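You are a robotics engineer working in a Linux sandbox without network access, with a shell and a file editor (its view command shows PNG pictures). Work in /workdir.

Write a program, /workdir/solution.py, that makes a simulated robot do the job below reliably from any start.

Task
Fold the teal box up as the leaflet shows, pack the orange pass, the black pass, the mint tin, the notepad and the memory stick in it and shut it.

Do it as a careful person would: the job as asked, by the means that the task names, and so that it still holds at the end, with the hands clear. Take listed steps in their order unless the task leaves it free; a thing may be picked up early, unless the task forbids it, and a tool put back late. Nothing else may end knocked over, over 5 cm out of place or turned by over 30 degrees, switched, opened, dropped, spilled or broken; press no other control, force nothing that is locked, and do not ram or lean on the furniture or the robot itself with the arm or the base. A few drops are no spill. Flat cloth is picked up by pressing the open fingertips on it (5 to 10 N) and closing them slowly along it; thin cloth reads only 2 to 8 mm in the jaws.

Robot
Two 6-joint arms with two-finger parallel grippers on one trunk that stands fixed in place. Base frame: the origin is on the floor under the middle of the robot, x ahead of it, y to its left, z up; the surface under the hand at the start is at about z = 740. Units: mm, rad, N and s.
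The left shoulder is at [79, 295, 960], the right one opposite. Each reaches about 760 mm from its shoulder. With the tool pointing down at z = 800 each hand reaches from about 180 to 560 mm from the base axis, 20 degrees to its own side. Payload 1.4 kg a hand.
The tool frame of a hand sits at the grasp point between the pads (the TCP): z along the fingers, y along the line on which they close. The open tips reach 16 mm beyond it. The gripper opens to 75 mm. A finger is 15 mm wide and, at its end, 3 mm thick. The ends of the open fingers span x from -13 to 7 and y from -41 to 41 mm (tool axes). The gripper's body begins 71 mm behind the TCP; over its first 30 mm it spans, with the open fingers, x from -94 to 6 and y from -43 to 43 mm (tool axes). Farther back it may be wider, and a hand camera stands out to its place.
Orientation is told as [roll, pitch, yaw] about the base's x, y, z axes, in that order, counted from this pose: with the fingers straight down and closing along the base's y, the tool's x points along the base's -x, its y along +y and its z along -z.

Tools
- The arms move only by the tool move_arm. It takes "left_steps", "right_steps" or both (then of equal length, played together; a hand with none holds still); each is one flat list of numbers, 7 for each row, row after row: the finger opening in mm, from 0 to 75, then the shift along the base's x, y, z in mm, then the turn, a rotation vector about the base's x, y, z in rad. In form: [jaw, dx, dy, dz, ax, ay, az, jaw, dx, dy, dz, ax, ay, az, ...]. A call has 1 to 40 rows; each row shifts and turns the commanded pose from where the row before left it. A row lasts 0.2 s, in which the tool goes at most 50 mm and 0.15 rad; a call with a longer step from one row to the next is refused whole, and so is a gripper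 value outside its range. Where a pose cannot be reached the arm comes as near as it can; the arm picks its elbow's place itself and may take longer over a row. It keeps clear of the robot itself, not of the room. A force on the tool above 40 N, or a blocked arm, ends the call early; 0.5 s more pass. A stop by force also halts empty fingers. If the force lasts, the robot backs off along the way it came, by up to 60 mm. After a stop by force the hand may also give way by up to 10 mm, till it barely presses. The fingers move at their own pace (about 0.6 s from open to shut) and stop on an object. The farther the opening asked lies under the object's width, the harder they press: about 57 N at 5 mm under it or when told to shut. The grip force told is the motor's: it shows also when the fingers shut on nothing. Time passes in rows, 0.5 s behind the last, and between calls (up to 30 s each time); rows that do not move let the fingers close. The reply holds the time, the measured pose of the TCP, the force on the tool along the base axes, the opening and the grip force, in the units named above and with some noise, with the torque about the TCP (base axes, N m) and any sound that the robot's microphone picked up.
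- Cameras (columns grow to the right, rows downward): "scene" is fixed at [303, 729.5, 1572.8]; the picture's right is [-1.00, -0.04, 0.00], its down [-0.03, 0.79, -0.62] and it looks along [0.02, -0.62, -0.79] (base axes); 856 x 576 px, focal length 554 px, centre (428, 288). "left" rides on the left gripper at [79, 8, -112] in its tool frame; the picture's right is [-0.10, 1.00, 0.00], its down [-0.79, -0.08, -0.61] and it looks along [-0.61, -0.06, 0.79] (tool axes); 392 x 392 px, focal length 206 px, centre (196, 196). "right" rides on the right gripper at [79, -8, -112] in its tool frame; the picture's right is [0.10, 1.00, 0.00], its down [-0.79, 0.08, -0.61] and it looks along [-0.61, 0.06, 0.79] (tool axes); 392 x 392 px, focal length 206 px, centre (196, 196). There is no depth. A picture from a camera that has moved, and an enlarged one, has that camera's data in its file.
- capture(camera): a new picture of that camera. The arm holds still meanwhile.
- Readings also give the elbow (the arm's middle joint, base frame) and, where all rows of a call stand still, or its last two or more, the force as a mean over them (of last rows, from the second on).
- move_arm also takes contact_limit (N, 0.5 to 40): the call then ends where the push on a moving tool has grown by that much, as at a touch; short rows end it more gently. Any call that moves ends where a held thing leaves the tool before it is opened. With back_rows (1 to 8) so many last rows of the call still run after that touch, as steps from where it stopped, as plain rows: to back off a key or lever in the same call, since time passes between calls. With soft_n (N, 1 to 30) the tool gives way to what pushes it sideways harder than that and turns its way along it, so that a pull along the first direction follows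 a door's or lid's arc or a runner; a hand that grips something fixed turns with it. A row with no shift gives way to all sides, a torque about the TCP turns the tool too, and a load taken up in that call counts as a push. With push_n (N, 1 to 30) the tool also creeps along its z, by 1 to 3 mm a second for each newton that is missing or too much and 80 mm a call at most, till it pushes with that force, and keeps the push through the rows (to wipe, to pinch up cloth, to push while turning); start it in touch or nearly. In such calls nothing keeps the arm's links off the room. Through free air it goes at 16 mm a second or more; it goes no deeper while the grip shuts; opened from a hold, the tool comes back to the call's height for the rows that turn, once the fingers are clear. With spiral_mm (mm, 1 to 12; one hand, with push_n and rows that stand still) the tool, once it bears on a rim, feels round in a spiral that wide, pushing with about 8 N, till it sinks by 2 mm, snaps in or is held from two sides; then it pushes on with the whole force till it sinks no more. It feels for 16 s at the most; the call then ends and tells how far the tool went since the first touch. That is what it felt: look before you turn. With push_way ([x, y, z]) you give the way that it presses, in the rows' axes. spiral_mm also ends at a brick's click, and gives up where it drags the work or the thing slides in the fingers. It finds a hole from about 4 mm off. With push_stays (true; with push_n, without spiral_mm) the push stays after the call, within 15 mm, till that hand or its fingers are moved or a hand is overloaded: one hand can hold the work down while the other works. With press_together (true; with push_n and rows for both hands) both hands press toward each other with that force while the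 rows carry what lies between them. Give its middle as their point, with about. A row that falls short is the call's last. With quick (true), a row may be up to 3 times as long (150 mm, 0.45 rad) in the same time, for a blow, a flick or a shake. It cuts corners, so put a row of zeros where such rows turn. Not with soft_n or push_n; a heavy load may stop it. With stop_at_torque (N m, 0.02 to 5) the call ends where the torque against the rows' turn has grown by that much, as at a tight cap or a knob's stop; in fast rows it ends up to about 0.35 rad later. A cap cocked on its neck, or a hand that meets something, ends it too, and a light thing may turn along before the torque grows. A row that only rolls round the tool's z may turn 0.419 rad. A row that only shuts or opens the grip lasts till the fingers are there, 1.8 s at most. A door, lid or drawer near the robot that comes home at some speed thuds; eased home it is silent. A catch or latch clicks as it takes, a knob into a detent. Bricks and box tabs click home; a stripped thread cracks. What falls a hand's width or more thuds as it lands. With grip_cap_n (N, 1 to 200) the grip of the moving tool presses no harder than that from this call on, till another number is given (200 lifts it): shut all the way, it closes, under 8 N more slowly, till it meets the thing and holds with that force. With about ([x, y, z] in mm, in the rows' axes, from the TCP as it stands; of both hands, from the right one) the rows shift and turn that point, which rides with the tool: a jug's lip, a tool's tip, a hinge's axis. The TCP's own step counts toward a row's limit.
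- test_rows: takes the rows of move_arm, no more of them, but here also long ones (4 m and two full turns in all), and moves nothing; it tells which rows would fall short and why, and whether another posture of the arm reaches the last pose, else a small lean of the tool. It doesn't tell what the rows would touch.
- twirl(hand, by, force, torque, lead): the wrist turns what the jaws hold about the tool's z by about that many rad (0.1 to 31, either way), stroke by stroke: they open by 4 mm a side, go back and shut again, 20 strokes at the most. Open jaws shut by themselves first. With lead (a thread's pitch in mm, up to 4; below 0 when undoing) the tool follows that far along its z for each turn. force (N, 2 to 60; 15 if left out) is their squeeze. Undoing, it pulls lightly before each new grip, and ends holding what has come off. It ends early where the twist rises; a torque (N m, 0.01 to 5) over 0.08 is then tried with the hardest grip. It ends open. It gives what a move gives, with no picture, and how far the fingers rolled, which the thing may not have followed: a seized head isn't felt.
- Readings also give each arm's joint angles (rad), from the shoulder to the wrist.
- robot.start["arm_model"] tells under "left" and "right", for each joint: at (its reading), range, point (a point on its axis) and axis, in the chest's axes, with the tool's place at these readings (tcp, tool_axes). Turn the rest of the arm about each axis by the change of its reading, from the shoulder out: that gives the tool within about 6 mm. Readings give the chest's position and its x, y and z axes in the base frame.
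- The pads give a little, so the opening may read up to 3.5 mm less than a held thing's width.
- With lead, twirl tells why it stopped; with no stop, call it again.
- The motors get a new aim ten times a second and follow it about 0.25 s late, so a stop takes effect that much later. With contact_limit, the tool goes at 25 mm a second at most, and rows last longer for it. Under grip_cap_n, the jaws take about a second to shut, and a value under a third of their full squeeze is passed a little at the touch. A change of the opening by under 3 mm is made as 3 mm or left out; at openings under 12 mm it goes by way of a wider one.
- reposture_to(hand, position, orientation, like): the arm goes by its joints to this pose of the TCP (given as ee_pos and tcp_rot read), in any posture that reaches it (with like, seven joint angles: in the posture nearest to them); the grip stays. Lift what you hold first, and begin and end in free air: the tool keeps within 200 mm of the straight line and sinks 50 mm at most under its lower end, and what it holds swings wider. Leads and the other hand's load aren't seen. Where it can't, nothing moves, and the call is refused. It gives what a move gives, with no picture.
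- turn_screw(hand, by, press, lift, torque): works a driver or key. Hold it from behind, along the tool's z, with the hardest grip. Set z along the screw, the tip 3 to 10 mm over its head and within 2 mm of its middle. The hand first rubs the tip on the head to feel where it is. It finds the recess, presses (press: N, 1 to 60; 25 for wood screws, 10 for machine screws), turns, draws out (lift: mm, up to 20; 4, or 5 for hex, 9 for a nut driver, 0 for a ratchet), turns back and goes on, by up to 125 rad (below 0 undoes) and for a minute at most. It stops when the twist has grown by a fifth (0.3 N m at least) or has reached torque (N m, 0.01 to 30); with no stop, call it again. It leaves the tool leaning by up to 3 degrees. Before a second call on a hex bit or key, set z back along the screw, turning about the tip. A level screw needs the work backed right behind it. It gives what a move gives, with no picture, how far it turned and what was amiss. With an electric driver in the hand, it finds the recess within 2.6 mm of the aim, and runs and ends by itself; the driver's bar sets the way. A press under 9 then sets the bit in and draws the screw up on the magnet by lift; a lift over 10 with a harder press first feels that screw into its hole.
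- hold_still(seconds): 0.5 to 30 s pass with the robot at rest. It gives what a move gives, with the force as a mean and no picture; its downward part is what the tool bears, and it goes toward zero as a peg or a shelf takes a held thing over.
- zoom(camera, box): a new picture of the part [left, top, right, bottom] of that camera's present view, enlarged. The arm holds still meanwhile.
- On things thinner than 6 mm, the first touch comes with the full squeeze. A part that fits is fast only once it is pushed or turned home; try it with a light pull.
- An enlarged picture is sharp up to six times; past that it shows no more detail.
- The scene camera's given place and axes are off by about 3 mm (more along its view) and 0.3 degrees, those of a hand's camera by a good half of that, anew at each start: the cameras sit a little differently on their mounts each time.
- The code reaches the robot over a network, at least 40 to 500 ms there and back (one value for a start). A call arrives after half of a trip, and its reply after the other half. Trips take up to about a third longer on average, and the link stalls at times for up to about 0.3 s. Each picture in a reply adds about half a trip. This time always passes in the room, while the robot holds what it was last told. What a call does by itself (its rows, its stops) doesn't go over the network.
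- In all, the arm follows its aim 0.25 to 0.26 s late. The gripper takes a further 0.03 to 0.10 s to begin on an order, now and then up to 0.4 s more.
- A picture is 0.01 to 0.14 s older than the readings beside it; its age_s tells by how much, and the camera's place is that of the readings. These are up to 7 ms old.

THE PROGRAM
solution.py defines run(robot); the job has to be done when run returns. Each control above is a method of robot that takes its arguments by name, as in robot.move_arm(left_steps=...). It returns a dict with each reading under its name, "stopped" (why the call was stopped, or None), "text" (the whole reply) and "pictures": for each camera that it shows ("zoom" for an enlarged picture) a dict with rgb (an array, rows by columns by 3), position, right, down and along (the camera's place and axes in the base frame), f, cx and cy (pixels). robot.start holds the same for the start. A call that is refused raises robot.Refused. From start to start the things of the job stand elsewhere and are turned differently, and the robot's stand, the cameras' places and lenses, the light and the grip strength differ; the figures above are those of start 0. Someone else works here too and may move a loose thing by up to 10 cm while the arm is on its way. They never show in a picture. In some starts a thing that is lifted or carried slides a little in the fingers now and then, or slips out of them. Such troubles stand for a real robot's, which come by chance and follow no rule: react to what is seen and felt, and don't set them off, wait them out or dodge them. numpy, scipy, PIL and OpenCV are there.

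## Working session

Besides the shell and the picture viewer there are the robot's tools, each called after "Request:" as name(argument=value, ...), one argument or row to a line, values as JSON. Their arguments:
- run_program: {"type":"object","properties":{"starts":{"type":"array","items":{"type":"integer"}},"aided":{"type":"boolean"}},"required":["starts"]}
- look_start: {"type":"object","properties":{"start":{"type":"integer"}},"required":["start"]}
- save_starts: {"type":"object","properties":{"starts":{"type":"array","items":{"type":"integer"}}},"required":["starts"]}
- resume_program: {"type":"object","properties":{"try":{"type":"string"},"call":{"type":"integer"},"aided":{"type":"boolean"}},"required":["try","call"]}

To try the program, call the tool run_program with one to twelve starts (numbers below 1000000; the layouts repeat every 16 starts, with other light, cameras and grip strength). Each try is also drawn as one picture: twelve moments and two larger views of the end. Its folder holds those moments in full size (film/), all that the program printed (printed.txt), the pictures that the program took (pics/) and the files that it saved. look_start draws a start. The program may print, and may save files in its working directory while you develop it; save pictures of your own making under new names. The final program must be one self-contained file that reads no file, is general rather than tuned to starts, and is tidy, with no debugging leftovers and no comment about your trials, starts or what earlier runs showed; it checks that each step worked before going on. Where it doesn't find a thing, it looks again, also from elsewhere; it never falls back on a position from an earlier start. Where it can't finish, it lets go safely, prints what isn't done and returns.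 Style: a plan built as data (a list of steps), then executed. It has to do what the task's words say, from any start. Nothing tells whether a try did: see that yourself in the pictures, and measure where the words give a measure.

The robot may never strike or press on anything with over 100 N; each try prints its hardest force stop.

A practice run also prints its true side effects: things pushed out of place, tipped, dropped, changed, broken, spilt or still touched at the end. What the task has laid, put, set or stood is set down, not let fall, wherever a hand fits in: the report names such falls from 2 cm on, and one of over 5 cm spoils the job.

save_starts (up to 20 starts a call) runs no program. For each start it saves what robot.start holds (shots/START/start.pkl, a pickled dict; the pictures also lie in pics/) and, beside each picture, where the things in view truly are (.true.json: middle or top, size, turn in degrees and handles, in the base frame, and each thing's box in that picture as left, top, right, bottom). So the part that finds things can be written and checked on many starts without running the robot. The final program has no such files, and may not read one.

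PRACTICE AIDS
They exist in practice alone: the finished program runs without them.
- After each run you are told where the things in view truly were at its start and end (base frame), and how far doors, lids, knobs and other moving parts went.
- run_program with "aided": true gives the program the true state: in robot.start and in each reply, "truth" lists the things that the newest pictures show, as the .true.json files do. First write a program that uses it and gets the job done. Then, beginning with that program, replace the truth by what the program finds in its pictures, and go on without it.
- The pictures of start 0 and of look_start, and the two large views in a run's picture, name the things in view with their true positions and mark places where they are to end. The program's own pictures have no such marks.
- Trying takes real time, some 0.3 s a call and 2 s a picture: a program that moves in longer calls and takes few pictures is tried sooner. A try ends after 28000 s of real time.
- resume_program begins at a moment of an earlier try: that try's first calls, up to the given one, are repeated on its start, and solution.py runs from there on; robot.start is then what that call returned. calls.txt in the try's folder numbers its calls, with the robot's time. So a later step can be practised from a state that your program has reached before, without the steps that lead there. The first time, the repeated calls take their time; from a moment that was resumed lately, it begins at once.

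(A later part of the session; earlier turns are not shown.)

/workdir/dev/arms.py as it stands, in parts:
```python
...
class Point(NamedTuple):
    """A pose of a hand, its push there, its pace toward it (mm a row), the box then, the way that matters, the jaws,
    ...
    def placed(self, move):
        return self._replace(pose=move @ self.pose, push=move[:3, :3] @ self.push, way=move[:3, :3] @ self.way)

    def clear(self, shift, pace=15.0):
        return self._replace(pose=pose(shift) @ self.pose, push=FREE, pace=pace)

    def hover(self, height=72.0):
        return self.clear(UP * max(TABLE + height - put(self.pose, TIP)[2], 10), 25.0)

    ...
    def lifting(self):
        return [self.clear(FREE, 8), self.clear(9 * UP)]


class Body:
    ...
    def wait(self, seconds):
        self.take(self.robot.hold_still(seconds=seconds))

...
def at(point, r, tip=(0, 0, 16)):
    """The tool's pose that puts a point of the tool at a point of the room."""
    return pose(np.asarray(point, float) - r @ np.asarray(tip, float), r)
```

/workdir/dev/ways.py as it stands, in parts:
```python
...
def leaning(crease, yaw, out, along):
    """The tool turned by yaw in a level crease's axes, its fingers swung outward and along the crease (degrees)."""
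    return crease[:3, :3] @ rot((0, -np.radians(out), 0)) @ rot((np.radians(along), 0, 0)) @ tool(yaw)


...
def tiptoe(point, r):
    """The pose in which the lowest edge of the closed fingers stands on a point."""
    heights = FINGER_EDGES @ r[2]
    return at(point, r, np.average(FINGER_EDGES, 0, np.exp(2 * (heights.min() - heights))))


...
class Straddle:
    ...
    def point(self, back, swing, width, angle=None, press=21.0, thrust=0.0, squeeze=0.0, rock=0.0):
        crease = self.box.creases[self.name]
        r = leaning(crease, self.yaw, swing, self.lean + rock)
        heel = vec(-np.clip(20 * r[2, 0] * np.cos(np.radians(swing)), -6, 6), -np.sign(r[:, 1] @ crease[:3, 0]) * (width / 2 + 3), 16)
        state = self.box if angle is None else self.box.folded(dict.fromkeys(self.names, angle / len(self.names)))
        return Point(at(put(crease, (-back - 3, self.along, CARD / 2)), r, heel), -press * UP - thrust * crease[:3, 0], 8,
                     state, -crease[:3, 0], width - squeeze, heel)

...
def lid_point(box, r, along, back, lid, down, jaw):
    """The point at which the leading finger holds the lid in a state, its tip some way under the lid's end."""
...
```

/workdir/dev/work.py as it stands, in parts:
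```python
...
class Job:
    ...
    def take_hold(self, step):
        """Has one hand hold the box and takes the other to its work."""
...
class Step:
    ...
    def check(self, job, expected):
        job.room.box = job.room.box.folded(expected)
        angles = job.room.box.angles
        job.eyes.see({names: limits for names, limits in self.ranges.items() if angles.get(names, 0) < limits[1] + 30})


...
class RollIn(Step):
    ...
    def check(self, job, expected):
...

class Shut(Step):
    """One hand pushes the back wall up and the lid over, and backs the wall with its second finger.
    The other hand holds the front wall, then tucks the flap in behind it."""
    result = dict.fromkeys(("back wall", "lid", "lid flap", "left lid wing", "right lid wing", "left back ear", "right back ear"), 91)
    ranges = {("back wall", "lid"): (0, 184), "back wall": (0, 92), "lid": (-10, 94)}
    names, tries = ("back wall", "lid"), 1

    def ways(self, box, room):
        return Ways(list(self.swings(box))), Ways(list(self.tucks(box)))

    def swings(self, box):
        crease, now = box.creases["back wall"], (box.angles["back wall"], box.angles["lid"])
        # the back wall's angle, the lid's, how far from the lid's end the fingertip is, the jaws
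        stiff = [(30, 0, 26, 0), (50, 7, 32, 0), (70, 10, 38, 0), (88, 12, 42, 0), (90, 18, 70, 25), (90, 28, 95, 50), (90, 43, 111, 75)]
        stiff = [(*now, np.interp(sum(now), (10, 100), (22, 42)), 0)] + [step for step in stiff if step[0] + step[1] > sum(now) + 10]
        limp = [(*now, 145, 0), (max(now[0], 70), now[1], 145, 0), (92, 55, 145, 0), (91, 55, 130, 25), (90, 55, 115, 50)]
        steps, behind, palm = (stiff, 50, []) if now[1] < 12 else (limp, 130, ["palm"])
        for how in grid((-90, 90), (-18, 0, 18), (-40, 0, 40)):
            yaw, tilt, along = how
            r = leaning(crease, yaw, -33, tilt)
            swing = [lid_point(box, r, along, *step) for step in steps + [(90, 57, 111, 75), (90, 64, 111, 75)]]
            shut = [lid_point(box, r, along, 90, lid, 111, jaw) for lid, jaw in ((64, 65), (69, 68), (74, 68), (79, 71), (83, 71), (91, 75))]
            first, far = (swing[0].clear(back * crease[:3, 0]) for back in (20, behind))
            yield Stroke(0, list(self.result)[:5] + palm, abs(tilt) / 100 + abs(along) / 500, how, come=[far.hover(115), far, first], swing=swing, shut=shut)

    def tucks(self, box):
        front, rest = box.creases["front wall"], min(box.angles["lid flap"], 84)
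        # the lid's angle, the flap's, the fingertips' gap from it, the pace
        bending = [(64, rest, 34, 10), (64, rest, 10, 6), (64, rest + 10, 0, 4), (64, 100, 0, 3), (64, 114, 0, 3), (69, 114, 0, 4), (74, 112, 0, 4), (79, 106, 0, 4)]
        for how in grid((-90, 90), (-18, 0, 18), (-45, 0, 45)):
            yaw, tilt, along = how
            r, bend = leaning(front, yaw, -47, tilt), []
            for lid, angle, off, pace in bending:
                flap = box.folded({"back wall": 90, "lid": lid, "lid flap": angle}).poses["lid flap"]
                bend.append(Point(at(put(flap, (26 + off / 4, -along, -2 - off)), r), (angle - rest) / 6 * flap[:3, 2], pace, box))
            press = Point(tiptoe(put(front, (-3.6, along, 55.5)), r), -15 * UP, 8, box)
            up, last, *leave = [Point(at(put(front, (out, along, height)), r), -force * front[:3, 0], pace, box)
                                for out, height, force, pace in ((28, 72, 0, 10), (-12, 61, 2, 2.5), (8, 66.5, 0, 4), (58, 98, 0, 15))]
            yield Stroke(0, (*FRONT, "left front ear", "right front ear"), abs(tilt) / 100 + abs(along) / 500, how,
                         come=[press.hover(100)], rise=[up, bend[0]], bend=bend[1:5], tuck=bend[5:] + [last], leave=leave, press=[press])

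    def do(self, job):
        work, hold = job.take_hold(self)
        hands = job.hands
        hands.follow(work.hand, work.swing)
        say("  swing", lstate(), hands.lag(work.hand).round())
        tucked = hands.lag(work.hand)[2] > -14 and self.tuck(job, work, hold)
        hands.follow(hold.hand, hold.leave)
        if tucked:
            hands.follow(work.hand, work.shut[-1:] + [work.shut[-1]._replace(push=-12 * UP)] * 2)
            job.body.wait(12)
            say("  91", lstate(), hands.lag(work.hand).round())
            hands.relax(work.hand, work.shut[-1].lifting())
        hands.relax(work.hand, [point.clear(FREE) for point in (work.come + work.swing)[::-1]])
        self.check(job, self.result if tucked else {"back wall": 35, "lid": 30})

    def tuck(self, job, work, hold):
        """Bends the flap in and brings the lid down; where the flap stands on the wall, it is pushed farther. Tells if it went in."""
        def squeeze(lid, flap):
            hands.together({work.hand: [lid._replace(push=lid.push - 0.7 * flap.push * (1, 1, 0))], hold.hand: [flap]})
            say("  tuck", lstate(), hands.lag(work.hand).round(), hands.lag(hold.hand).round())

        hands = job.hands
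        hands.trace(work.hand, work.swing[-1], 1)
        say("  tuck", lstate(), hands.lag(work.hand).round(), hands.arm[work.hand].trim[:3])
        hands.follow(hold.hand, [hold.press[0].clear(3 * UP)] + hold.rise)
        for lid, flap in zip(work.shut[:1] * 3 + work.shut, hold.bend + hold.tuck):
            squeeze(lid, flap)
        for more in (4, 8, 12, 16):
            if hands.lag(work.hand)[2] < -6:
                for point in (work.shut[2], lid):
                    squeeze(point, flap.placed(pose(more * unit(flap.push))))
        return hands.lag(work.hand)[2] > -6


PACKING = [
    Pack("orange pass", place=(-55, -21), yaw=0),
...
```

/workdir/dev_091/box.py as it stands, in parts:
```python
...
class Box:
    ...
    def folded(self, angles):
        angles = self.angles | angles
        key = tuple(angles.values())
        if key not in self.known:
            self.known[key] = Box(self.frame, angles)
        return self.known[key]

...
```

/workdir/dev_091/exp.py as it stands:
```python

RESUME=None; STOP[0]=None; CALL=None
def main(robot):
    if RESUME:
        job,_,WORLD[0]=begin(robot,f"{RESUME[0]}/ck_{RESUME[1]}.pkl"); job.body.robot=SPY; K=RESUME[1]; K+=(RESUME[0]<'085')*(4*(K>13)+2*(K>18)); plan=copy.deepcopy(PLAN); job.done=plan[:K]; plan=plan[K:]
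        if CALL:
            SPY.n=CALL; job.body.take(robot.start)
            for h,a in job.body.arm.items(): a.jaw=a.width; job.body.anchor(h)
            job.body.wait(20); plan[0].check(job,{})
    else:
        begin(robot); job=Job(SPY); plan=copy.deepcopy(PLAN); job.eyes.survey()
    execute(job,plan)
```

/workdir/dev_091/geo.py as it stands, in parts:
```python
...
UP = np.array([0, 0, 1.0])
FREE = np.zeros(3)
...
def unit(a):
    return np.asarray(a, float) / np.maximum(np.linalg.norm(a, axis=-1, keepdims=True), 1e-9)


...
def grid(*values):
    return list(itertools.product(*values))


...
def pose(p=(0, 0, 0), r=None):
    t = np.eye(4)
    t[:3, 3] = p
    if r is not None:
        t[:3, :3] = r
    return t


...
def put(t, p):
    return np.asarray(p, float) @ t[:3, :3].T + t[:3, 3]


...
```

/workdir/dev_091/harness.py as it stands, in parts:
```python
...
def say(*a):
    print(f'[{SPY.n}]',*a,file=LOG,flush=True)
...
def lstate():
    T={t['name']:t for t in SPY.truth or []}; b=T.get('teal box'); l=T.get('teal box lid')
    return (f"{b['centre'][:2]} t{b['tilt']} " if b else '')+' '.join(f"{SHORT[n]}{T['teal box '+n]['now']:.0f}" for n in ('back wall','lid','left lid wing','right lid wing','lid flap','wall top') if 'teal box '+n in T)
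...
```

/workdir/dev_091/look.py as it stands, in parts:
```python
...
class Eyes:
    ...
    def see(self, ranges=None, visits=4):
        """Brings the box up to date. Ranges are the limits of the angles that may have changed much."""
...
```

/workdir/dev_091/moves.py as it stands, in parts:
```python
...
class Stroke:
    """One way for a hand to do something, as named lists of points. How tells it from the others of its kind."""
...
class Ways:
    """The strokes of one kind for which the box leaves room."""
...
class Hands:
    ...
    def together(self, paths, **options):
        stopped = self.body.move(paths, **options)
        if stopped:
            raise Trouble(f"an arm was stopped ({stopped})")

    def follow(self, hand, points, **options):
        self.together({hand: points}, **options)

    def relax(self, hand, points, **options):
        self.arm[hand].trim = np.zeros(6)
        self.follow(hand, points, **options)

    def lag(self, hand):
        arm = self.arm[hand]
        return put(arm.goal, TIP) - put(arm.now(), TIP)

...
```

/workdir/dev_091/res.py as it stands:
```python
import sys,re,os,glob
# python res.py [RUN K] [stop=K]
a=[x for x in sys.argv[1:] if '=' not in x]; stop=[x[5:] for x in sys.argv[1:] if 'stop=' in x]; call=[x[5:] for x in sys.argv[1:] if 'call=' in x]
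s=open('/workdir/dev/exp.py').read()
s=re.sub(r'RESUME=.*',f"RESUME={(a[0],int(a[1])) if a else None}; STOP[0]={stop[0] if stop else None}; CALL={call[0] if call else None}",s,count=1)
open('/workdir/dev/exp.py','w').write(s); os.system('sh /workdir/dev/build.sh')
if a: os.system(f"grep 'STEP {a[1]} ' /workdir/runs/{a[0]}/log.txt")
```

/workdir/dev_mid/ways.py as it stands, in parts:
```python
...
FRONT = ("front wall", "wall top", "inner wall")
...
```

```bash
cd /workdir/dev; cat moves.py look.py harness.py exp.py
```

```text
# ---------------------------------------------------------------- choosing and making moves

OTHER = dict(zip(HANDS, HANDS[::-1]))
# back, aside and up
DETOURS = [(0, 0, 0), (0, 0, 50), (40, 0, 100), (0, 90, 40), (40, 90, 110), (60, 0, 170), (50, 180, 90), (80, 120, 190)]


class Trouble(Exception):
    """A step can't go on as planned."""


class Stroke:
    """One way for a hand to do something, as named lists of points. How tells it from the others of its kind."""

    def __init__(self, jaw, touched, dislike, how, **parts):
        self.jaw, self.touched, self.dislike, self.how, self.parts = jaw, touched, dislike, how, parts
        self.points = sum(parts.values(), [])

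    def placed(self, hand, move):
        """The stroke as one hand makes it, moved from where it was planned."""
        stroke = copy.copy(self)
        vars(stroke).update({part: [point.placed(move) for point in points] for part, points in self.parts.items()}, hand=hand, move=move)
        return stroke


class Ways:
    """The strokes of one kind for which the box leaves room."""

    def __init__(self, strokes, hands=HANDS):
        points = [point for stroke in strokes for point in stroke.points]
        poses, pushes = np.array([point.pose for point in points]), np.array([point.push for point in points])
        jaws = np.array([point.jaw or stroke.jaw for stroke in strokes for point in stroke.points])
        room, kinds = np.zeros(len(points)), {}
        for k, kind in enumerate((point.box, tuple(stroke.touched)) for stroke in strokes for point in stroke.points):
            kinds.setdefault(kind, []).append(k)
        for kind, numbers in kinds.items():
            for some in np.array_split(numbers, len(numbers) // 100 + 1):
                room[some] = box_room(hand_balls(poses[some], jaws[some]), *kind)
        room = room.reshape(len(strokes), -1).min(1)
        dislikes = np.array([stroke.dislike for stroke in strokes]) - 0.6 * np.minimum(room, 1)
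        self.hands, self.touched = hands, list(strokes[0].touched)
        self.strokes = list(itertools.compress(strokes, room > 0))
        self.poses, self.pushes, self.jaws = (a.reshape(len(strokes), -1, *a.shape[1:])[room > 0] for a in (poses, pushes, jaws))
        self.dislikes = (dislikes - dislikes.min())[room > 0]


def resting_place(arm, eye):
    """The pose aside from the work at which an arm hides least of the table from an eye."""
    def hidden(place):
        misses = np.linalg.norm(np.cross((balls(arm, place, 75)[0] - eye)[:, None], rays), axis=-1)
        return round((misses < RADII[:, None]).any(0).mean(), 1)

    rays = unit(vec(*grid(range(200, 650, 30), range(-350, 351, 30), [TABLE])) - eye)
    aside = pose((260, 470 * arm.side, 990), tool(0))
    return min((turn(vec(60, 300 * arm.side, 0), UP, swing * arm.side) @ aside for swing in (0, 0.35, 0.7)), key=hidden)


class Hands:
    """Picks among ways to do a thing the one with the most room, and takes the hands there."""

    def __init__(self, body, room):
        self.body, self.room, self.arm = body, room, body.arm
        self.park = {hand: resting_place(arm, body.robot.start["pictures"]["scene"]["position"]) for hand, arm in self.arm.items()}

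    def borne(self, poses, pushes):
        """The room between fingers that press down and the table's edge."""
        return np.where(pushes[..., 2] < -7, poses[..., 0, :3] @ TIP + poses[..., 0, 3] - self.room.edge, np.inf) / 15

    def hope(self, ways, move):
        """About what the best score may be at the most."""
        some = slice(None, None, len(ways.strokes) // 150 + 1)
        poses = move @ ways.poses[some, 1::max(ways.poses.shape[1] // 5, 1)]
        room = np.min([off_stand(hand_balls(poses, 0)).min((1, 2)) / 25, self.borne(move @ ways.poses[some], ways.pushes[some]).min(1)], 0, initial=1)
        reach = np.max([posture(self.arm[hand], poses)[1].min(1) / 0.3 for hand in ways.hands], 0)
        return (np.minimum(room, reach) - ways.dislikes[some]).max(initial=-1)

    def rate(self, hand, ways, move, ignored):
        """The strokes that leave a hand room, the best first: their numbers, that room, their true and their ordered balls."""
        arm, poses = self.arm[hand], move @ ways.poses
        k = np.flatnonzero(posture(arm, poses)[1].min(1) > 0)
        poses, pushes = poses[k], ways.pushes[k] @ move[:3, :3].T
        centres, inside = balls(arm, poses, ways.jaws[k])
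        told, told_inside = ordered(arm, poses, pushes, ways.jaws[k])
        room = np.min([self.room.score(centres, inside, ways.touched + ignored), told_inside / 0.1,
                       off_stand(told).min(-1) / 12, self.borne(poses, pushes)], (0, 2), initial=1)
        order = [i for i in np.argsort(ways.dislikes[k] - room, kind="stable") if room[i] > 0]
        return k[order], room[order], centres[order], told[order]

    def best(self, works, holds, move, ignored=()):
        """The score of the best stroke, or pair of strokes for the two hands, and the strokes."""
        best = (-1.0, [])
        for hand in works.hands:
            rated = list(zip(*self.rate(hand, works, move, list(ignored))))[:24]
            if holds and rated:
                numbers, rooms, others, others_told = self.rate(OTHER[hand], holds, move, list(ignored))
            for k, room, centres, told in rated:
                if room - works.dislikes[k] <= best[0]:
                    break
                if not holds:
                    best = (room - works.dislikes[k], [(works.strokes[k], hand)])
                    continue
                if not len(numbers):
                    break
                dislikes = works.dislikes[k] + holds.dislikes[numbers]
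                hopes = np.min([rooms, apart(told[1::2], others_told[:, -1], OUTERMOST).min(0) / 20 - 1], 0, initial=room) - dislikes
                for j in np.argsort(-hopes, kind="stable")[:12]:
                    if hopes[j] <= best[0]:
                        break
                    between_them = min(apart(centres, others[j, -1]).min() / 40, apart(told, others_told[j, -1]).min() / 20 - 1,
                                       apart(told[0], others_told[j, 0]).min() / 15 - 1)
                    score = min(hopes[j], between_them - dislikes[j])
                    if between_them > 0 and score > best[0]:
                        best = (score, [(works.strokes[k], hand), (holds.strokes[numbers[j]], OTHER[hand])])
        return best[0], [stroke.placed(hand, move) for stroke, hand in best[1]]

    def route(self, hand, start, goal, jaw, other, load=None, ignored=()):
        """The score of the best way from one pose to another, past the other hand's balls, and the way. A load is points of the tool."""
        arm, room = self.arm[hand], self.room
        ends = posture(arm, np.array([start, goal]))[0]
        count = int(max(np.abs(ends[1] - ends[0]).max() / 0.12, np.linalg.norm(gap(start, goal)[:3]) / 30)) + 1
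        t = np.linspace(0, 1, count + 1)
        line = pose(arm.errors[6:9]) @ arm.chain.forward(ends[0] + t[:, None] * (ends[1] - ends[0]))[0]
        line[0], line[-1] = start, goal
        best = (-np.inf, None)
        for k, (back, aside, up) in enumerate(DETOURS):
            path = line.copy()
            path[:, :3, 3] += np.minimum(1.3 * np.sin(np.pi * t), 1)[:, None] * vec(-back, aside * arm.side, up)
            centres, inside = balls(arm, path, jaw)
            away = np.clip(np.minimum(*(np.linalg.norm(centres[:, 0] - end[0], axis=1) for end in centres[[0, -1]])) / 12, 1, 6)
            over_box = np.minimum(box_room(centres, room.box) / away, 1)
            if load is not None:
                over_box = np.minimum(over_box, [(room.box.distances(put(step, load)).min() - 9) / 20 for step in path])
            scores = np.min([room.score(centres, inside, ignored), over_box, apart(centres, other)[:, 0] / 25 - 0.8], 0)
            best = max(best, (0.7 * scores.min() + 0.3 * over_box.min() * (scores.min() > 0) - 0.03 * k, list(path[1:])), key=score_of)
            if all(along.min() > min(along[0], along[-1]) - 0.1 for along in (scores, over_box)):
                break
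        return best

    def arrive(self, goals, jaws=None):
        """Takes the hands to these poses, one after the other, by way of their resting places where that is safer."""
        jaws = {hand: arm.jaw for hand, arm in self.arm.items()} | (jaws or {})
        direct = [(hand, goal) for hand, goal in goals.items()
                  if distance(self.arm[hand].goal, goal) > 2 or jaws[hand] != self.arm[hand].jaw]
        plans = [direct, direct[::-1]] + [[(hand, self.park[hand])] + order for order in (direct, direct[::-1]) for hand, _ in direct]
        best = (-np.inf, None)
        for plan in plans:
            where, legs = {hand: arm.goal for hand, arm in self.arm.items()}, []
            for hand, goal in plan:
                other = OTHER[hand]
                blocking = balls(self.arm[other], where[other], max(jaws[other], self.arm[other].jaw))[0]
                legs.append((*self.route(hand, where[hand], goal, max(jaws[hand], self.arm[hand].jaw), blocking), hand))
                where[hand] = goal
            best = max(best, (min((leg[0] for leg in legs), default=1) - 0.05 * len(legs), legs), key=score_of)
            if best[0] > 0.5:
                break
        if best[0] < 0.2: say("route", round(best[0], 2))  # DEV
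        for _, path, hand in best[1]:
            self.relax(hand, [Point(step, pace=48, jaw=jaws[hand]) for step in path], grip_cap_n=200)

    def only(self, goals=None, jaws=None):
        """Takes some hands to these poses, and the others to their resting places."""
        self.arrive(self.park | (goals or {}), jaws)

    def together(self, paths, **options):
        stopped = self.body.move(paths, **options)
        if stopped:
            raise Trouble(f"an arm was stopped ({stopped})")

    def follow(self, hand, points, **options):
        self.together({hand: points}, **options)

    def relax(self, hand, points, **options):
        self.arm[hand].trim = np.zeros(6)
        self.follow(hand, points, **options)

    def lag(self, hand):
        arm = self.arm[hand]
        return put(arm.goal, TIP) - put(arm.now(), TIP)

    def trace(self, hand, point, within=np.inf):
        """Goes to a point, and makes up for what the fingertips fell short along its way."""
        for _ in range(5):
            self.follow(hand, [point])
            short = self.lag(hand) @ point.way
            if np.isfinite(within) and short < within:
                break
            self.arm[hand].trim[:3] += point.way * np.clip(0.8 * short, -5, 8)
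            if short < within:
                break
        return short

    def retreat(self):
        """Takes the pushes off, lets go and lifts both hands clear."""
        for hand, arm in sorted(self.arm.items(), key=lambda item: -item[1].push[2]):
            arm.trim = np.zeros(6)
            still = Point(arm.goal, jaw=min(arm.width + 12, 75) if arm.width > 1 else arm.jaw)
            self.body.move({hand: [still] * 4})
            self.body.move({hand: [still.hover(110)]})
        for hand in HANDS:
            self.body.anchor(hand)


# ---------------------------------------------------------------- looking

class Eyes:
    """Keeps the room as the cameras show it."""

    def __init__(self, hands):
        self.hands, self.body, self.room = hands, hands.body, hands.room
        self.wide = View(self.body.robot.start["pictures"]["scene"])
        self.off = dict.fromkeys(HANDS, np.eye(4))

    def take(self, camera, points=None):
        """A picture that is ready for matching; the scene's is enlarged to some points."""
        crop = None
        if camera == "scene" and points is not None:
            px, size = self.wide.project(points).reshape(-1, 2), vec(*self.wide.teal.shape[::-1])
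            half = size * np.clip(((np.ptp(px, axis=0) + 50) / size).max(), 0.25, 1) / 2
            middle = np.clip((px.min(0) + px.max(0)) / 2, half, size - half)
            crop = np.r_[middle - half, middle + half].round().tolist()
        view = self.body.look(camera, crop)
        keep(self.hands, camera, view)  # DEV
        prepare(view, [balls(arm, arm.now(), arm.width)[0] for arm in self.body.arm.values()], self.room.box)
        view.camera = camera
        if camera == "scene":
            view.pivot, view.spread = view.pose[:3, 3].copy(), np.repeat((0.5, 0.0008), 3)
        else:
            view.pivot, view.spread = put(self.body.arm[camera].now(), TIP), np.repeat((1.8, 0.007), 3)
        return view

    def visit(self, hand, target, away=220, swing=0):
        """Takes a hand to where its camera sees a point from above, and gives that picture; None where it can't."""
        arm, options = self.hands.arm[hand], []
        for yaw, lean, more in grid((0, -25, 25, -50, 50, -80, 80), (0, 15, 30, 45), (0, 50, 110)):
            heading = bearing(arm, target)
            goal = looking(arm, target, tool(heading + swing + yaw, lean, heading), away + more)
            centres, inside = balls(arm, goal, 75)
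            room = min(1, self.room.score(centres, inside), box_room(centres, self.room.box) / 3)
            options.append((room - abs(yaw) / 300 - lean / 150 - more / 400, room, goal))
        _, room, goal = max(options, key=score_of)
        if room < 0.3:
            return None
        other = self.hands.arm[OTHER[hand]]
        crowded = apart(balls(arm, goal, 75)[0], balls(other, other.goal, 75)[0]).min() < 70
        (self.hands.only if crowded else self.hands.arrive)({hand: goal}, {hand: 75})
        return self.take(hand)

    def survey(self):
        """Finds the blank, the errors of the scene camera and of the arms, the leaflet and the loose things."""
        for camera in ("scene", *HANDS) * 2:
            self.hands.only()
            view = self.take(camera) if camera == "scene" else self.visit(camera, vec(400, 0, TABLE), 400)
            blank, share = find_blank(view) if view else (None, 0)
            if share < 0.25:
                continue
            self.room.box = blank
            self.hands.only()
            view = self.take("scene", blank.corners())
            self.room.box = blank = locate(view, blank if camera == "scene" else search(blank, [view], {}), (0.01, 1e-5))[0]
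            self.body.scene = locate(view, blank, (3, 0.005))[1] @ self.body.scene
            world(blank)  # DEV
            ahead = [self.calibrate(hand) for hand in HANDS]
            if all(ahead):
                break
        else:
            raise Trouble("the flat box wasn't found")
        leaflet = find_leaflet(ahead + [self.take("scene")], blank)
        if leaflet is not None:
            self.room.things["leaflet"] = leaflet
        self.seek(list(LOOKS))
        for name in LOOKS:
            self.inspect(name)
        self.room.edge = min(blank.frame[0, 3] - 160, *(frame[0, 3] - 30 for frame in self.room.things.values()))
        across = [frame[1, 3] for frame in self.room.things.values()]
        self.room.span = min(across) - 60, max(across) + 60
        say("survey edge", round(self.room.edge), *[f"{k[:3]}{xyyaw(f).round()}" for k, f in self.room.things.items()])

    def calibrate(self, hand):
        """Learns an arm's errors from pictures of the flat blank. If they agree, gives a picture of what lies beyond it."""
        arm, shots, view = self.hands.arm[hand], [], None
        for goal in survey_poses(arm, self.room):
            self.hands.arrive({hand: goal}, {hand: 75})
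            shot = self.take(hand)
            edges = match_outline(shot, self.room.box)
            if edges:
                shots.append((shot, edges))
                if len(shots) in (1, 3):
                    fit_arm(arm, shots)
        while len(shots) > 4 and not view:
            misfit = fit_arm(arm, shots)
            shots.pop(misfit.argmax())
            if misfit.max() < 0.8:
                self.hands.arrive({hand: pose((330, 230 * arm.side, 1010), tool(-20 * arm.side, 48, -20 * arm.side))})
                view = self.take(hand)
        self.hands.only()
        return view

    def spot(self, name, view, least=0.68, misses=()):
        """Notes where a picture shows a thing; places of misses count less. Gives the likeness, or 0 where that is too little.
        Among the box's shadows, a poor match can only confirm the place at which the thing was laid."""
        known, options = self.room.things.get(name), [(0, None)]
        for likeness, frame in candidates(view, name, self.room.box) if view else ():
            if likeness > 0.8 or name not in self.room.laid or min(frame[2, 3], known[2, 3]) == TABLE:
                options.append((likeness - 0.07 * sum(distance(frame, miss, 0) < 30 for miss in misses), frame))
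            elif distance(frame, known, 0) < 25:
                options.append((likeness + 0.15, known))
        likeness, frame = max(options, key=score_of)
        if likeness > least:
            self.room.things[name] = frame
        if view: spotted(name, view, likeness, frame)  # DEV
        return likeness * (likeness > least)

    def seek(self, names, misses=()):
        """Looks for things from more and more places, till all are found."""
        def pictures():
            self.hands.only(jaws=dict.fromkeys(HANDS, 75))
            yield from map(self.take, ("scene", *HANDS))
            box = self.room.box
            for hand in HANDS:
                yield self.visit(hand, box.frame[:3, 3], 280)
            for (x, y), (hand, arm) in grid([(560, 400), (330, 420), (560, 120), (280, 120), (450, 600)], self.hands.arm.items()):
                yield self.visit(hand, vec(x, y * arm.side, TABLE), 330)

        for view in pictures():
            names = [name for name in names if not self.spot(name, view, misses=misses)]
            if not names:
                return
        raise Trouble(f"the {' and the '.join(names)} can't be found")

    def inspect(self, name):
        """Finds a thing, and makes sure of it by a close look."""
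        misses = []
        for _ in range(6):
            likeness = 0
            for swing in (0, 40, -40):
                place = self.room.things[name][:3, 3]
                if likeness <= 0.78 and (likeness or misses or not swing):
                    likeness = self.spot(name, self.visit(nearer(place), place, 200, swing), likeness or 0.68) or likeness
            if likeness:
                return
            misses.append(self.room.things[name])
            self.seek([name], misses[1:])
        raise Trouble(f"the {name} can't be made out")

    def see(self, ranges=None, visits=4):
        """Brings the box up to date. Ranges are the limits of the angles that may have changed much."""
        ranges, box = ranges or {}, self.room.box
        loose = [name for names in ranges for name in np.atleast_1d(names)]
        fast = {"back wall", "lid"} - set(loose) | set(LATCHED if box.latched else ())
        spread = np.r_[25, 25, 8, [0.2 if name in fast else 25 if name in loose else 1.5 if abs(box.angles[name]) < 3 else 3 for name in NAMES[1:]]]
        near = [hand for hand, arm in self.body.arm.items() if distance(arm.goal, self.hands.park[hand]) > 50]
        views = [self.take(camera, box.corners()) for camera in near + ["scene"]]
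        for visit in range(visits + 1):
            found, covariance, corrections, sought, seen = fit(search(box, views, ranges), box, spread, views)
            unsure = [names for names in ranges if not settled(found, np.atleast_1d(names), covariance, sought, seen)]
            lost = seen.sum() < max(40, 0.5 * sought.sum())
            saw(found, views, ranges, covariance, corrections, sought, seen)  # DEV
            self.room.box = found
            if visit == visits or not lost and (not unsure or visit >= 2):
                break
            panel = "floor" if lost else np.atleast_1d(unsure[0])[-1]
            target = found.corners()[NAMES.index(panel)].mean(0)
            view = self.visit((nearer(target), OTHER[nearer(target)])[visit % 2], target, 290 if lost else 210, 40 * (visit // 2))
            views += [view] * bool(view)
        self.off |= {view.camera: inv(correction) for view, correction in zip(views, corrections)}

    def move_for(self, hand, planned=HOME):
        """What takes strokes from where they were planned to the box, as this hand has to aim at it."""
        return self.off[hand] @ self.room.box.frame @ inv(planned)


def settled(box, names, covariance, sought, seen):
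    """Whether the pictures tell well enough how far these creases are folded together."""
    pick = np.isin(NAMES, names)
    weights, angle = np.r_[0, 0, pick], sum(box.angles[name] for name in names)
    matters = 1 if "ear" in names[0] or angle > 40 else 0.5
    return np.sqrt(weights @ covariance @ weights) * matters < 3.5 and seen[pick].sum() >= 0.4 * sought[pick].sum()


def bearing(arm, point):
    return np.degrees(np.arctan2(point[1] - 300 * arm.side, point[0] - 60))


def stretch(frame):
    """How far a place lies from the nearer shoulder."""
    return np.hypot(frame[0, 3] - 60, abs(frame[1, 3]) - 300)


def nearer(point):
    return "left" if point[1] > 0 else "right"

import pickle, os, sys, time, traceback
np.set_printoptions(precision=1, suppress=True, linewidth=220)
SHORT={'left side':'Ls','right side':'Rs','left front ear':'Lf','right front ear':'Rf','left back ear':'Lb','right back ear':'Rb','front wall':'F','wall top':'T','inner wall':'I','back wall':'B','lid':'Lid','left lid wing':'Lw','right lid wing':'Rw','lid flap':'Fl'}
class Spy:
    """dev wrapper: counts calls, logs"""
    def __init__(self, robot, n=0):
        self.r=robot; self.n=n; self.start=robot.start; self.Refused=robot.Refused; self.truth=robot.start.get('truth'); self.log=[]
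    def __getattr__(self, name):
        def call(**kw):
            self.n+=1
            r=getattr(self.r,name)(**kw)
            self.truth=r.get('truth',self.truth)
            self.log.append((self.n,name,kw,{k:v for k,v in r.items() if k!='pictures'}))
            for k,p in r.get('pictures',{}).items():
                self.last=p
            return r
        return call
    def __getstate__(self): return {}
    def __setstate__(self,s): pass
SPY=None
LOG=None
def say(*a):
    print(f'[{SPY.n}]',*a,file=LOG,flush=True)
def tstate():
    if not SPY.truth: return ''
    T={t['name']:t for t in SPY.truth}; b=T.get('teal box')
    return (f"box {b['centre']} y{b['yaw']:.0f} t{b['tilt']} " if b else '')+' '.join(f"{s}{T['teal box '+n]['now']:.0f}" for n,s in SHORT.items() if 'teal box '+n in T)
import types
def _mod():
    m=types.ModuleType('solmod'); sys.modules['solmod']=m
    for n,c in list(globals().items()):
        if isinstance(c,type) and c.__module__ in ('<run_path>','solution','solmod','__main__'): c.__module__='solmod'; setattr(m,n,c)
def checkpoint(name,state):
    pickle.dump((SPY.n,state),open(f'ck_{name}.pkl','wb')); say('CHECKPOINT',name)
def begin(robot,resume=None):
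    global SPY,LOG
    LOG=open('log.txt','w'); _mod()
    SPY=Spy(robot)
    if resume:
        SPY.n,state=pickle.load(open('/workdir/runs/'+resume,'rb'))
        return state
def true_box(truth,box):
    T={t['name']:t for t in truth}
    ang={n:T['teal box '+n]['now'] for n in NAMES if 'teal box '+n in T}
    box=box.folded(ang)
    if 'teal box lid' in T and 'teal box back wall' not in T:
        box=box.folded({'back wall':np.degrees(np.arcsin(np.clip((T['teal box lid']['pivot'][2]-741.5)/52.8,-1,1)))})
    local=Box(np.eye(4),box.angles)
    A=[local.creases[n][:2,3] for n in ang]; B=[T['teal box '+n]['pivot'][:2] for n in ang]
    if 'teal box' in T: A.append((0,0)); B.append(T['teal box']['centre'][:2])
    A,B=np.array(A),np.array(B); frame=box.frame
    if len(A)>2:
        a,b=A-A.mean(0),B-B.mean(0)
        yaw=np.arctan2((a[:,0]*b[:,1]-a[:,1]*b[:,0]).sum(),(a*b).sum())
        frame=flat_pose(*(B.mean(0)-rot((0,0,yaw))[:2,:2]@A.mean(0)),yaw)
    return Box(frame,box.angles),ang
def run(robot):
    t=time.process_time()
    try:
        main(robot)
    except Exception:
        LOG.write(''.join(traceback.format_exc().splitlines(True)[-9:])); print('EXC')
    finally:
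        say('END cpu',round(time.process_time()-t),'clock',SPY.log[-1][3].get('clock') if SPY.log else 0)
        pickle.dump(SPY.log,open('calls.pkl','wb')); [pickle.dump(VIEWS[k:k+60],open(f'views{k//60:02d}.pkl','wb')) for k in range(0,len(VIEWS),60)]; LOG.close()
VIEWS=[]
def keep(hands,camera,view):
    picture=dict(SPY.last); picture['rgb']=cv2.imencode('.jpg',np.asarray(picture['rgb'])[...,:3],[cv2.IMWRITE_JPEG_QUALITY,95,cv2.IMWRITE_JPEG_SAMPLING_FACTOR,cv2.IMWRITE_JPEG_SAMPLING_FACTOR_444])[1]
    VIEWS.append(dict(n=SPY.n,camera=camera,picture=picture,pose=view.pose,truth=SPY.truth,frame=hands.room.box.frame,angles=hands.room.box.angles,things=dict(hands.room.things),
                      arms=[balls(a,a.now(),a.width)[0] for a in hands.arm.values()],tips={h:put(a.now(),TIP) for h,a in hands.arm.items()}))
def xyyaw(f): return np.r_[f[:2,3],np.degrees(yaw_of(f))]
WORLD=[np.eye(4)]
def world(box): WORLD[0]=box.frame@inv(true_box(SPY.truth,box)[0].frame) if SPY.truth else np.eye(4)
def tangle(name):
    T={t['name']:t for t in SPY.truth or []}
    return T.get('teal box '+name,{}).get('now')
def lstate():
    T={t['name']:t for t in SPY.truth or []}; b=T.get('teal box'); l=T.get('teal box lid')
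    return (f"{b['centre'][:2]} t{b['tilt']} " if b else '')+' '.join(f"{SHORT[n]}{T['teal box '+n]['now']:.0f}" for n in ('back wall','lid','left lid wing','right lid wing','lid flap','wall top') if 'teal box '+n in T)
def ints(a): return ','.join(str(int(round(x))) for x in a)
def saw(box,views,ranges,cov,corrections,sought,seen):
    out=[' see',''.join(v.camera[0] for v in views),f'{seen.sum()}/{sought.sum()}',ints(xyyaw(box.frame))]
    ang={}
    if SPY.truth:
        tb,ang=true_box([t for v in VIEWS[-len(views):] for t in v['truth']],box)
        out.append('e'+ints(gap(WORLD[0]@tb.frame,box.frame)[[0,1,5]]*(1,1,57)))
    out+=[v.camera[0]+ints(put(c,v.pivot)-v.pivot) for v,c in zip(views,corrections) if v.camera!='scene']
    groups=[tuple(np.atleast_1d(k)) for k in ranges]
    for g in groups+[g for g in [(n,) for n in NAMES[1:] if n not in FRONT[1:]]+[FRONT[1:]] if g not in groups]:
        w=np.r_[0,0,np.isin(NAMES,g)]; a=sum(box.angles[n] for n in g); t=sum(ang[n] for n in g) if all(n in ang for n in g) else None
        if g in groups or t is not None and abs(t-a)>5: out.append(f"{SHORT[g[0]]}{a:.0f}~{np.sqrt(w@cov@w):.0f}"+(f"({t:.0f})" if t is not None else '')+('!' if t is not None and abs(t-a)>8 else ''))
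    say(*out)
def spotted(name,view,s,frame):
    T={t['name']:t for t in SPY.truth or []}.get(name)
    if frame is not None and s>.5: say('  spot',name[:3],view.camera[0],round(s,2),ints(xyyaw(frame)),'e'+ints((inv(WORLD[0])@frame)[:2,3]-T['centre'][:2])+f" z{T['centre'][2]:.0f}" if T else '')
STOP=[None]
def stage(job,plan):
    k=len(PLAN)-len(plan); pickle.dump((SPY.n,(job,plan,WORLD[0])),open(f'ck_{k}.pkl','wb'))
    say('STEP',k,type(plan[0]).__name__,plan[0].name,'t',round(job.body.reply['clock']),'cpu',round(time.process_time()))
    return k==STOP[0]

RESUME=('091_start109', 36); STOP[0]=None; CALL=None
def main(robot):
    if RESUME:
        job,_,WORLD[0]=begin(robot,f"{RESUME[0]}/ck_{RESUME[1]}.pkl"); job.body.robot=SPY; K=RESUME[1]; K+=(RESUME[0]<'085')*(4*(K>13)+2*(K>18)); plan=copy.deepcopy(PLAN); job.done=plan[:K]; plan=plan[K:]
        if CALL:
            SPY.n=CALL; job.body.take(robot.start)
            for h,a in job.body.arm.items(): a.jaw=a.width; job.body.anchor(h)
            job.body.wait(20); plan[0].check(job,{})
    else:
        begin(robot); job=Job(SPY); plan=copy.deepcopy(PLAN); job.eyes.survey()
    execute(job,plan)
```

```bash
cd /workdir/dev; cp work.py /tmp/work_exp.py; cp ways.py /tmp/ways_exp.py; cp ../dev_091/ways.py ways.py
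python - <<'E'
s=open('work.py').read()
a=s.index('class Shut(Step):'); b=s.index('PACKING = [')
new='''class Shut(Step):
    """One hand pushes the back wall up and the lid over; the other holds the front wall, then tucks the flap in behind it."""
    result = dict.fromkeys(("back wall", "lid", "lid flap", "left lid wing", "right lid wing", "left back ear", "right back ear"), 91)
    ranges = {("back wall", "lid"): (0, 184), "back wall": (0, 92), "lid": (-10, 94)}
    names, tries = ("back wall", "lid"), 4

    def ways(self, box, room):
        return Ways(list(self.swings(box))), Ways(list(self.tucks(box)))

    def swings(self, box):
        crease, now = box.creases["back wall"], (box.angles["back wall"], box.angles["lid"])
        # the back wall's angle, the lid's, and how far from the lid's end the fingertips are
        stiff = [(30, 0, 26), (50, 7, 32), (70, 10, 38), (88, 12, 42), (90, 28, 46), (90, 43, 52)]
        stiff = [(*now, np.interp(sum(now), (10, 100), (22, 42)))] + [step for step in stiff if step[0] + step[1] > sum(now) + 10]
        limp = [(*now, 145), (max(now[0], 70), now[1], 145), (92, 58, 145), (91, 58, 110)]
        steps, behind, palm = (stiff, 50, []) if now[1] < 12 else (limp, 130, ["palm"])
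        for how in grid((-90, 90), (32, 40), (-18, 0, 18), (-40, 0, 40)):
            yaw, lean, tilt, along = how
            r = leaning(crease, yaw, -lean, tilt)
            swing = [lid_point(box, r, along, *step) for step in steps + [(90, 57, 60)]]
            shut = [lid_point(box, r, along, 90, lid, 60)._replace(pace=3) for lid in (65.5, 67, 72, 76, 81, 86, 91)]
            first, far = (swing[0].clear(back * crease[:3, 0]) for back in (20, behind))
            yield Stroke(0, list(self.result)[:5] + palm, abs(tilt) / 100 + (lean - 32) / 100 + abs(along) / 500, how,
                         come=[far.hover(115), far, first], swing=swing, lower=shut[:5], shut=shut[5:])

    def tucks(self, box):
        front = box.creases["front wall"]
        # the fingertips' place before the front wall and their height, their push, their pace
        path = ((16, 70, 0, 10), (26, 106, 0, 10), (5, 104, 0, 6), (-16.5, 88, 3.5, 6), (-15, 73.5, 3, 3), (-13.5, 63, 3, 3),
                (-12, 61, 2, 2.5), (8, 66.5, 0, 4), (58, 98, 0, 15))
        for how in grid((-90, 90), (-18, 0, 18), (-45, 0, 45)):
            yaw, tilt, along = how
            r = leaning(front, yaw, -47, tilt)
            press = Point(tiptoe(put(front, (-3.6, along, 55.5)), r), -15 * UP, 8, box)
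            points = [Point(at(put(front, (out, along, height)), r), -force * front[:3, 0], pace, box) for out, height, force, pace in path]
            yield Stroke(0, (*FRONT, "left front ear", "right front ear"), abs(tilt) / 100 + abs(along) / 500, how,
                         come=[press.hover(100)], rise=points[:2], tuck=points[2:7], leave=points[7:], press=[press])

    def do(self, job):
        work, hold = job.take_hold(self)
        hands = job.hands
        hands.follow(work.hand, work.swing)
        say("  swing", lstate(), hands.lag(work.hand).round())
        tucked = hands.lag(work.hand)[2] > -18 and self.tuck(job, work, hold)
        hands.follow(hold.hand, hold.leave)
        if tucked:
            hands.follow(work.hand, work.shut + [work.shut[-1]._replace(push=-10 * UP)] * 2)
            job.body.wait(12)
            say("  91", lstate(), hands.lag(work.hand).round())
            hands.relax(work.hand, work.shut[-1].lifting())
        hands.relax(work.hand, [point.clear(FREE) for point in (work.come + work.swing)[::-1]])
        self.check(job, self.result if tucked else {"back wall": 35, "lid": 30})

    def tuck(self, job, work, hold):
        """Brings the lid down while a finger pushes the flap in, the farther the longer it stands on the wall. Tells if it went in."""
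        def sunk():
            return hands.lag(work.hand)[2] > max(-6, hands.lag(hold.hand)[2] - 12)

        hands, arm = job.hands, job.hands.arm[work.hand]
        job.room.box = job.room.box.folded({"back wall": 90, "lid": 57})
        job.eyes.see({"lid": (48, 66)}, visits=0)
        plate, late = job.room.box.poses["lid"], np.radians(np.clip(56.5 - job.room.box.angles["lid"], -3, 3))
        work.lower, work.shut = ([point.placed(pose(113 * late * plate[:3, 2])) for point in part] for part in (work.lower, work.shut))
        hands.follow(hold.hand, [hold.press[0].clear(3 * UP)] + hold.rise)
        for lid, flap in zip(work.lower, hold.tuck):
            hands.together({work.hand: [lid], hold.hand: [flap]})
            if hands.lag(work.hand)[2] < -1 and lid.box.angles["lid"] < 74:
                arm.trim[2] = max(arm.trim[2] + hands.lag(work.hand)[2] - 1, -12)
                hands.follow(work.hand, [lid])
            say("  tuck", lstate(), hands.lag(work.hand).round(), hands.lag(hold.hand).round())
        for more in (4, 8, 12, 16):
            if not sunk():
                hands.together({work.hand: [work.lower[2]], hold.hand: [flap.placed(pose(more * unit(flap.push)))] * 2})
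                hands.follow(work.hand, [lid])
                say("  more", lstate(), hands.lag(work.hand).round(), hands.lag(hold.hand).round())
        if sunk():
            return True
        hands.relax(work.hand, work.swing[-1:])
        return False


'''
open('work.py','w').write(s[:a]+new+s[b:])
E
python res.py 091_start109 36
```

```text
[740] STEP 36 Shut lid t 1628 cpu 57
```

Request:
resume_program(
  try="091_start109",
  call=740,
  aided=true,
)

```text
start 109: the program ran to its end; ended at 1722 s after 35 calls; force stops 0; side effects: none; picture: runs/097_start109/film.png
truly, at the start (base frame, mm): teal box middle [382.0, -137.0, 741.0], turned 31.0 degrees; orange pass middle [371.0, -456.0, 748.0], turned -34.0 degrees; teal box inside top [381.0, -136.0, 743.0], turned 31.0 degrees; black pass middle [572.0, -341.0, 748.0], turned 129.0 degrees; mint tin middle [492.0, 338.0, 749.0], turned -11.0 degrees; notepad middle [458.0, 226.0, 749.0], turned -91.0 degrees; memory stick middle [537.0, 448.0, 749.0], turned -5.0 degrees; teal box left side middle [268.0, -205.0, 741.0], turned to 0.0 degrees (shut 90.0, open 0.0); teal box left front ear middle [328.0, -306.0, 741.0], turned to -0.0 degrees (shut 90.0, open 0.0); teal box front wall middle [443.0, -239.0, 741.0], turned to -0.0 degrees (shut 90.0, open 0.0); teal box wall top middle [458.0, -264.0, 741.0], turned to -0.0 degrees (shut 90.0, open 0.0); teal box left back ear middle [208.0, -104.0, 741.0], turned to 0.0 degrees (shut 90.0, open 0.0); teal box back wall middle [322.0, -35.0, 741.0], turned to -0.0 degrees (shut 90.0, open 0.0); teal box inner wall middle [473.0, -289.0, 741.0], turned to -0.0 degrees (shut 90.0, open 0.0); teal box right side middle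 [497.0, -69.0, 741.0], turned to 0.0 degrees (shut 90.0, open 0.0); teal box right front ear middle [557.0, -170.0, 741.0], turned to -0.0 degrees (shut 90.0, open 0.0)
truly, at the end (base frame, mm): teal box middle [394.0, -25.0, 741.0], turned 0.0 degrees; green lanyard head middle [300.0, -789.0, 795.0], turned -90.0 degrees; teal box wall top middle [394.0, -114.0, 794.0], turned to 90.5 degrees (shut 90.0, open 0.0); teal box front wall middle [394.0, -117.0, 768.0], turned to 89.5 degrees (shut 90.0, open 0.0); teal box inner wall middle [394.0, -110.0, 768.0], turned to 88.7 degrees (shut 90.0, open 0.0)
truly, parts that move: teal box left side turns from 90 (shut) to 0 (open) degrees: 0 at the start, 0 to 90 on the way, 90 at the end; teal box left front ear turns from 90 (shut) to 0 (open) degrees: -0 at the start, -0 to 90 on the way, 90 at the end; teal box front wall turns from 90 (shut) to 0 (open) degrees: -0 at the start, -0 to 90.5 on the way, 89.5 at the end; teal box wall top turns from 90 (shut) to 0 (open) degrees: -0 at the start, -0 to 90.6 on the way, 90.5 at the end; teal box left back ear turns from 90 (shut) to 0 (open) degrees: 0 at the start, 0 to 90.7 on the way, 90.7 at the end; teal box back wall turns from 90 (shut) to 0 (open) degrees: -0 at the start, -0 to 90.5 on the way, 86.8 at the end; teal box inner wall turns from 90 (shut) to 0 (open) degrees: -0 at the start, -0 to 88.7 on the way, 88.7 at the end; teal box right side turns from 90 (shut) to 0 (open) degrees: 0 at the start, 0 to 89.7 on the way, 89.7 at the end
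```

```bash
cd /workdir; cat runs/097_start109/log.txt | cut -c1-170
```

```text
[740] STEP 36 Shut lid t 1628 cpu 0
[740]  settle [1.0] l(-90, 40, 0, 0) r(90, 0, 0) 
[745]  see lrs 410/589 382,-36,0 e2,-1,0 l-1,0,2 r1,-3,1
[749]   swing [394.0, -44.0] t0 B90 Lid57 Lw90 Rw94 Fl68 T91 [ 1.  4. -4.]
[752]  see lrs 141/234 382,-36,0 e1,0,0 l0,2,0 r0,-4,-4 Lid58~0(57)
[754]   tuck [394.0, -44.0] t0 B90 Lid65 Lw90 Rw94 Fl69 T90 [ 2.  1. -0.] [ 1. -1. -1.]
[755]   tuck [394.0, -33.0] t0 B87 Lid73 Lw90 Rw94 Fl90 T90 [ 1. -1.  1.] [ 1. -6. -3.]
[756]   tuck [394.0, -29.0] t0 Lid78 Lw90 Rw94 Fl83 T90 [ 2. -3.  2.] [ 1. -5. -2.]
[757]   tuck [394.0, -29.0] t0 Lid78 Lw90 Rw94 Fl83 T90 [ 2. -4. -4.] [ 1. -4. -2.]
[758]   tuck [394.0, -30.0] t0 Lid74 Lw90 Rw94 Fl87 T90 [  2.  -3. -13.] [ 2. -3.  1.]
[760]   more [394.0, -29.0] t0 Lid74 Lw90 Rw94 Fl92 T90 [  2.  -2. -14.] [ 1. -1.  2.]
[762]   more [394.0, -29.0] t0 Lid76 Lw90 Rw94 Fl94 T90 [  2.  -1. -13.] [ 3. -1.  2.]
[764]   more [394.0, -25.0] t0 Lid85 Lw90 Rw94 Fl92 T90 [ 2.  0. -1.] [ 3. -2.  2.]
[767]   91 [394.0, -25.0] t0 Lid94 Lw90 Rw93 Fl85 T90 [2. 1. 2.]
[773]  see lrs 491/641 382,-19,0 e1,-1,0 l-1,4,0 r3,-4,0 B180~0 B96~1 Lid84~1(94)! Fl91~3(85)
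[775] END cpu 2 clock 1721.4
```

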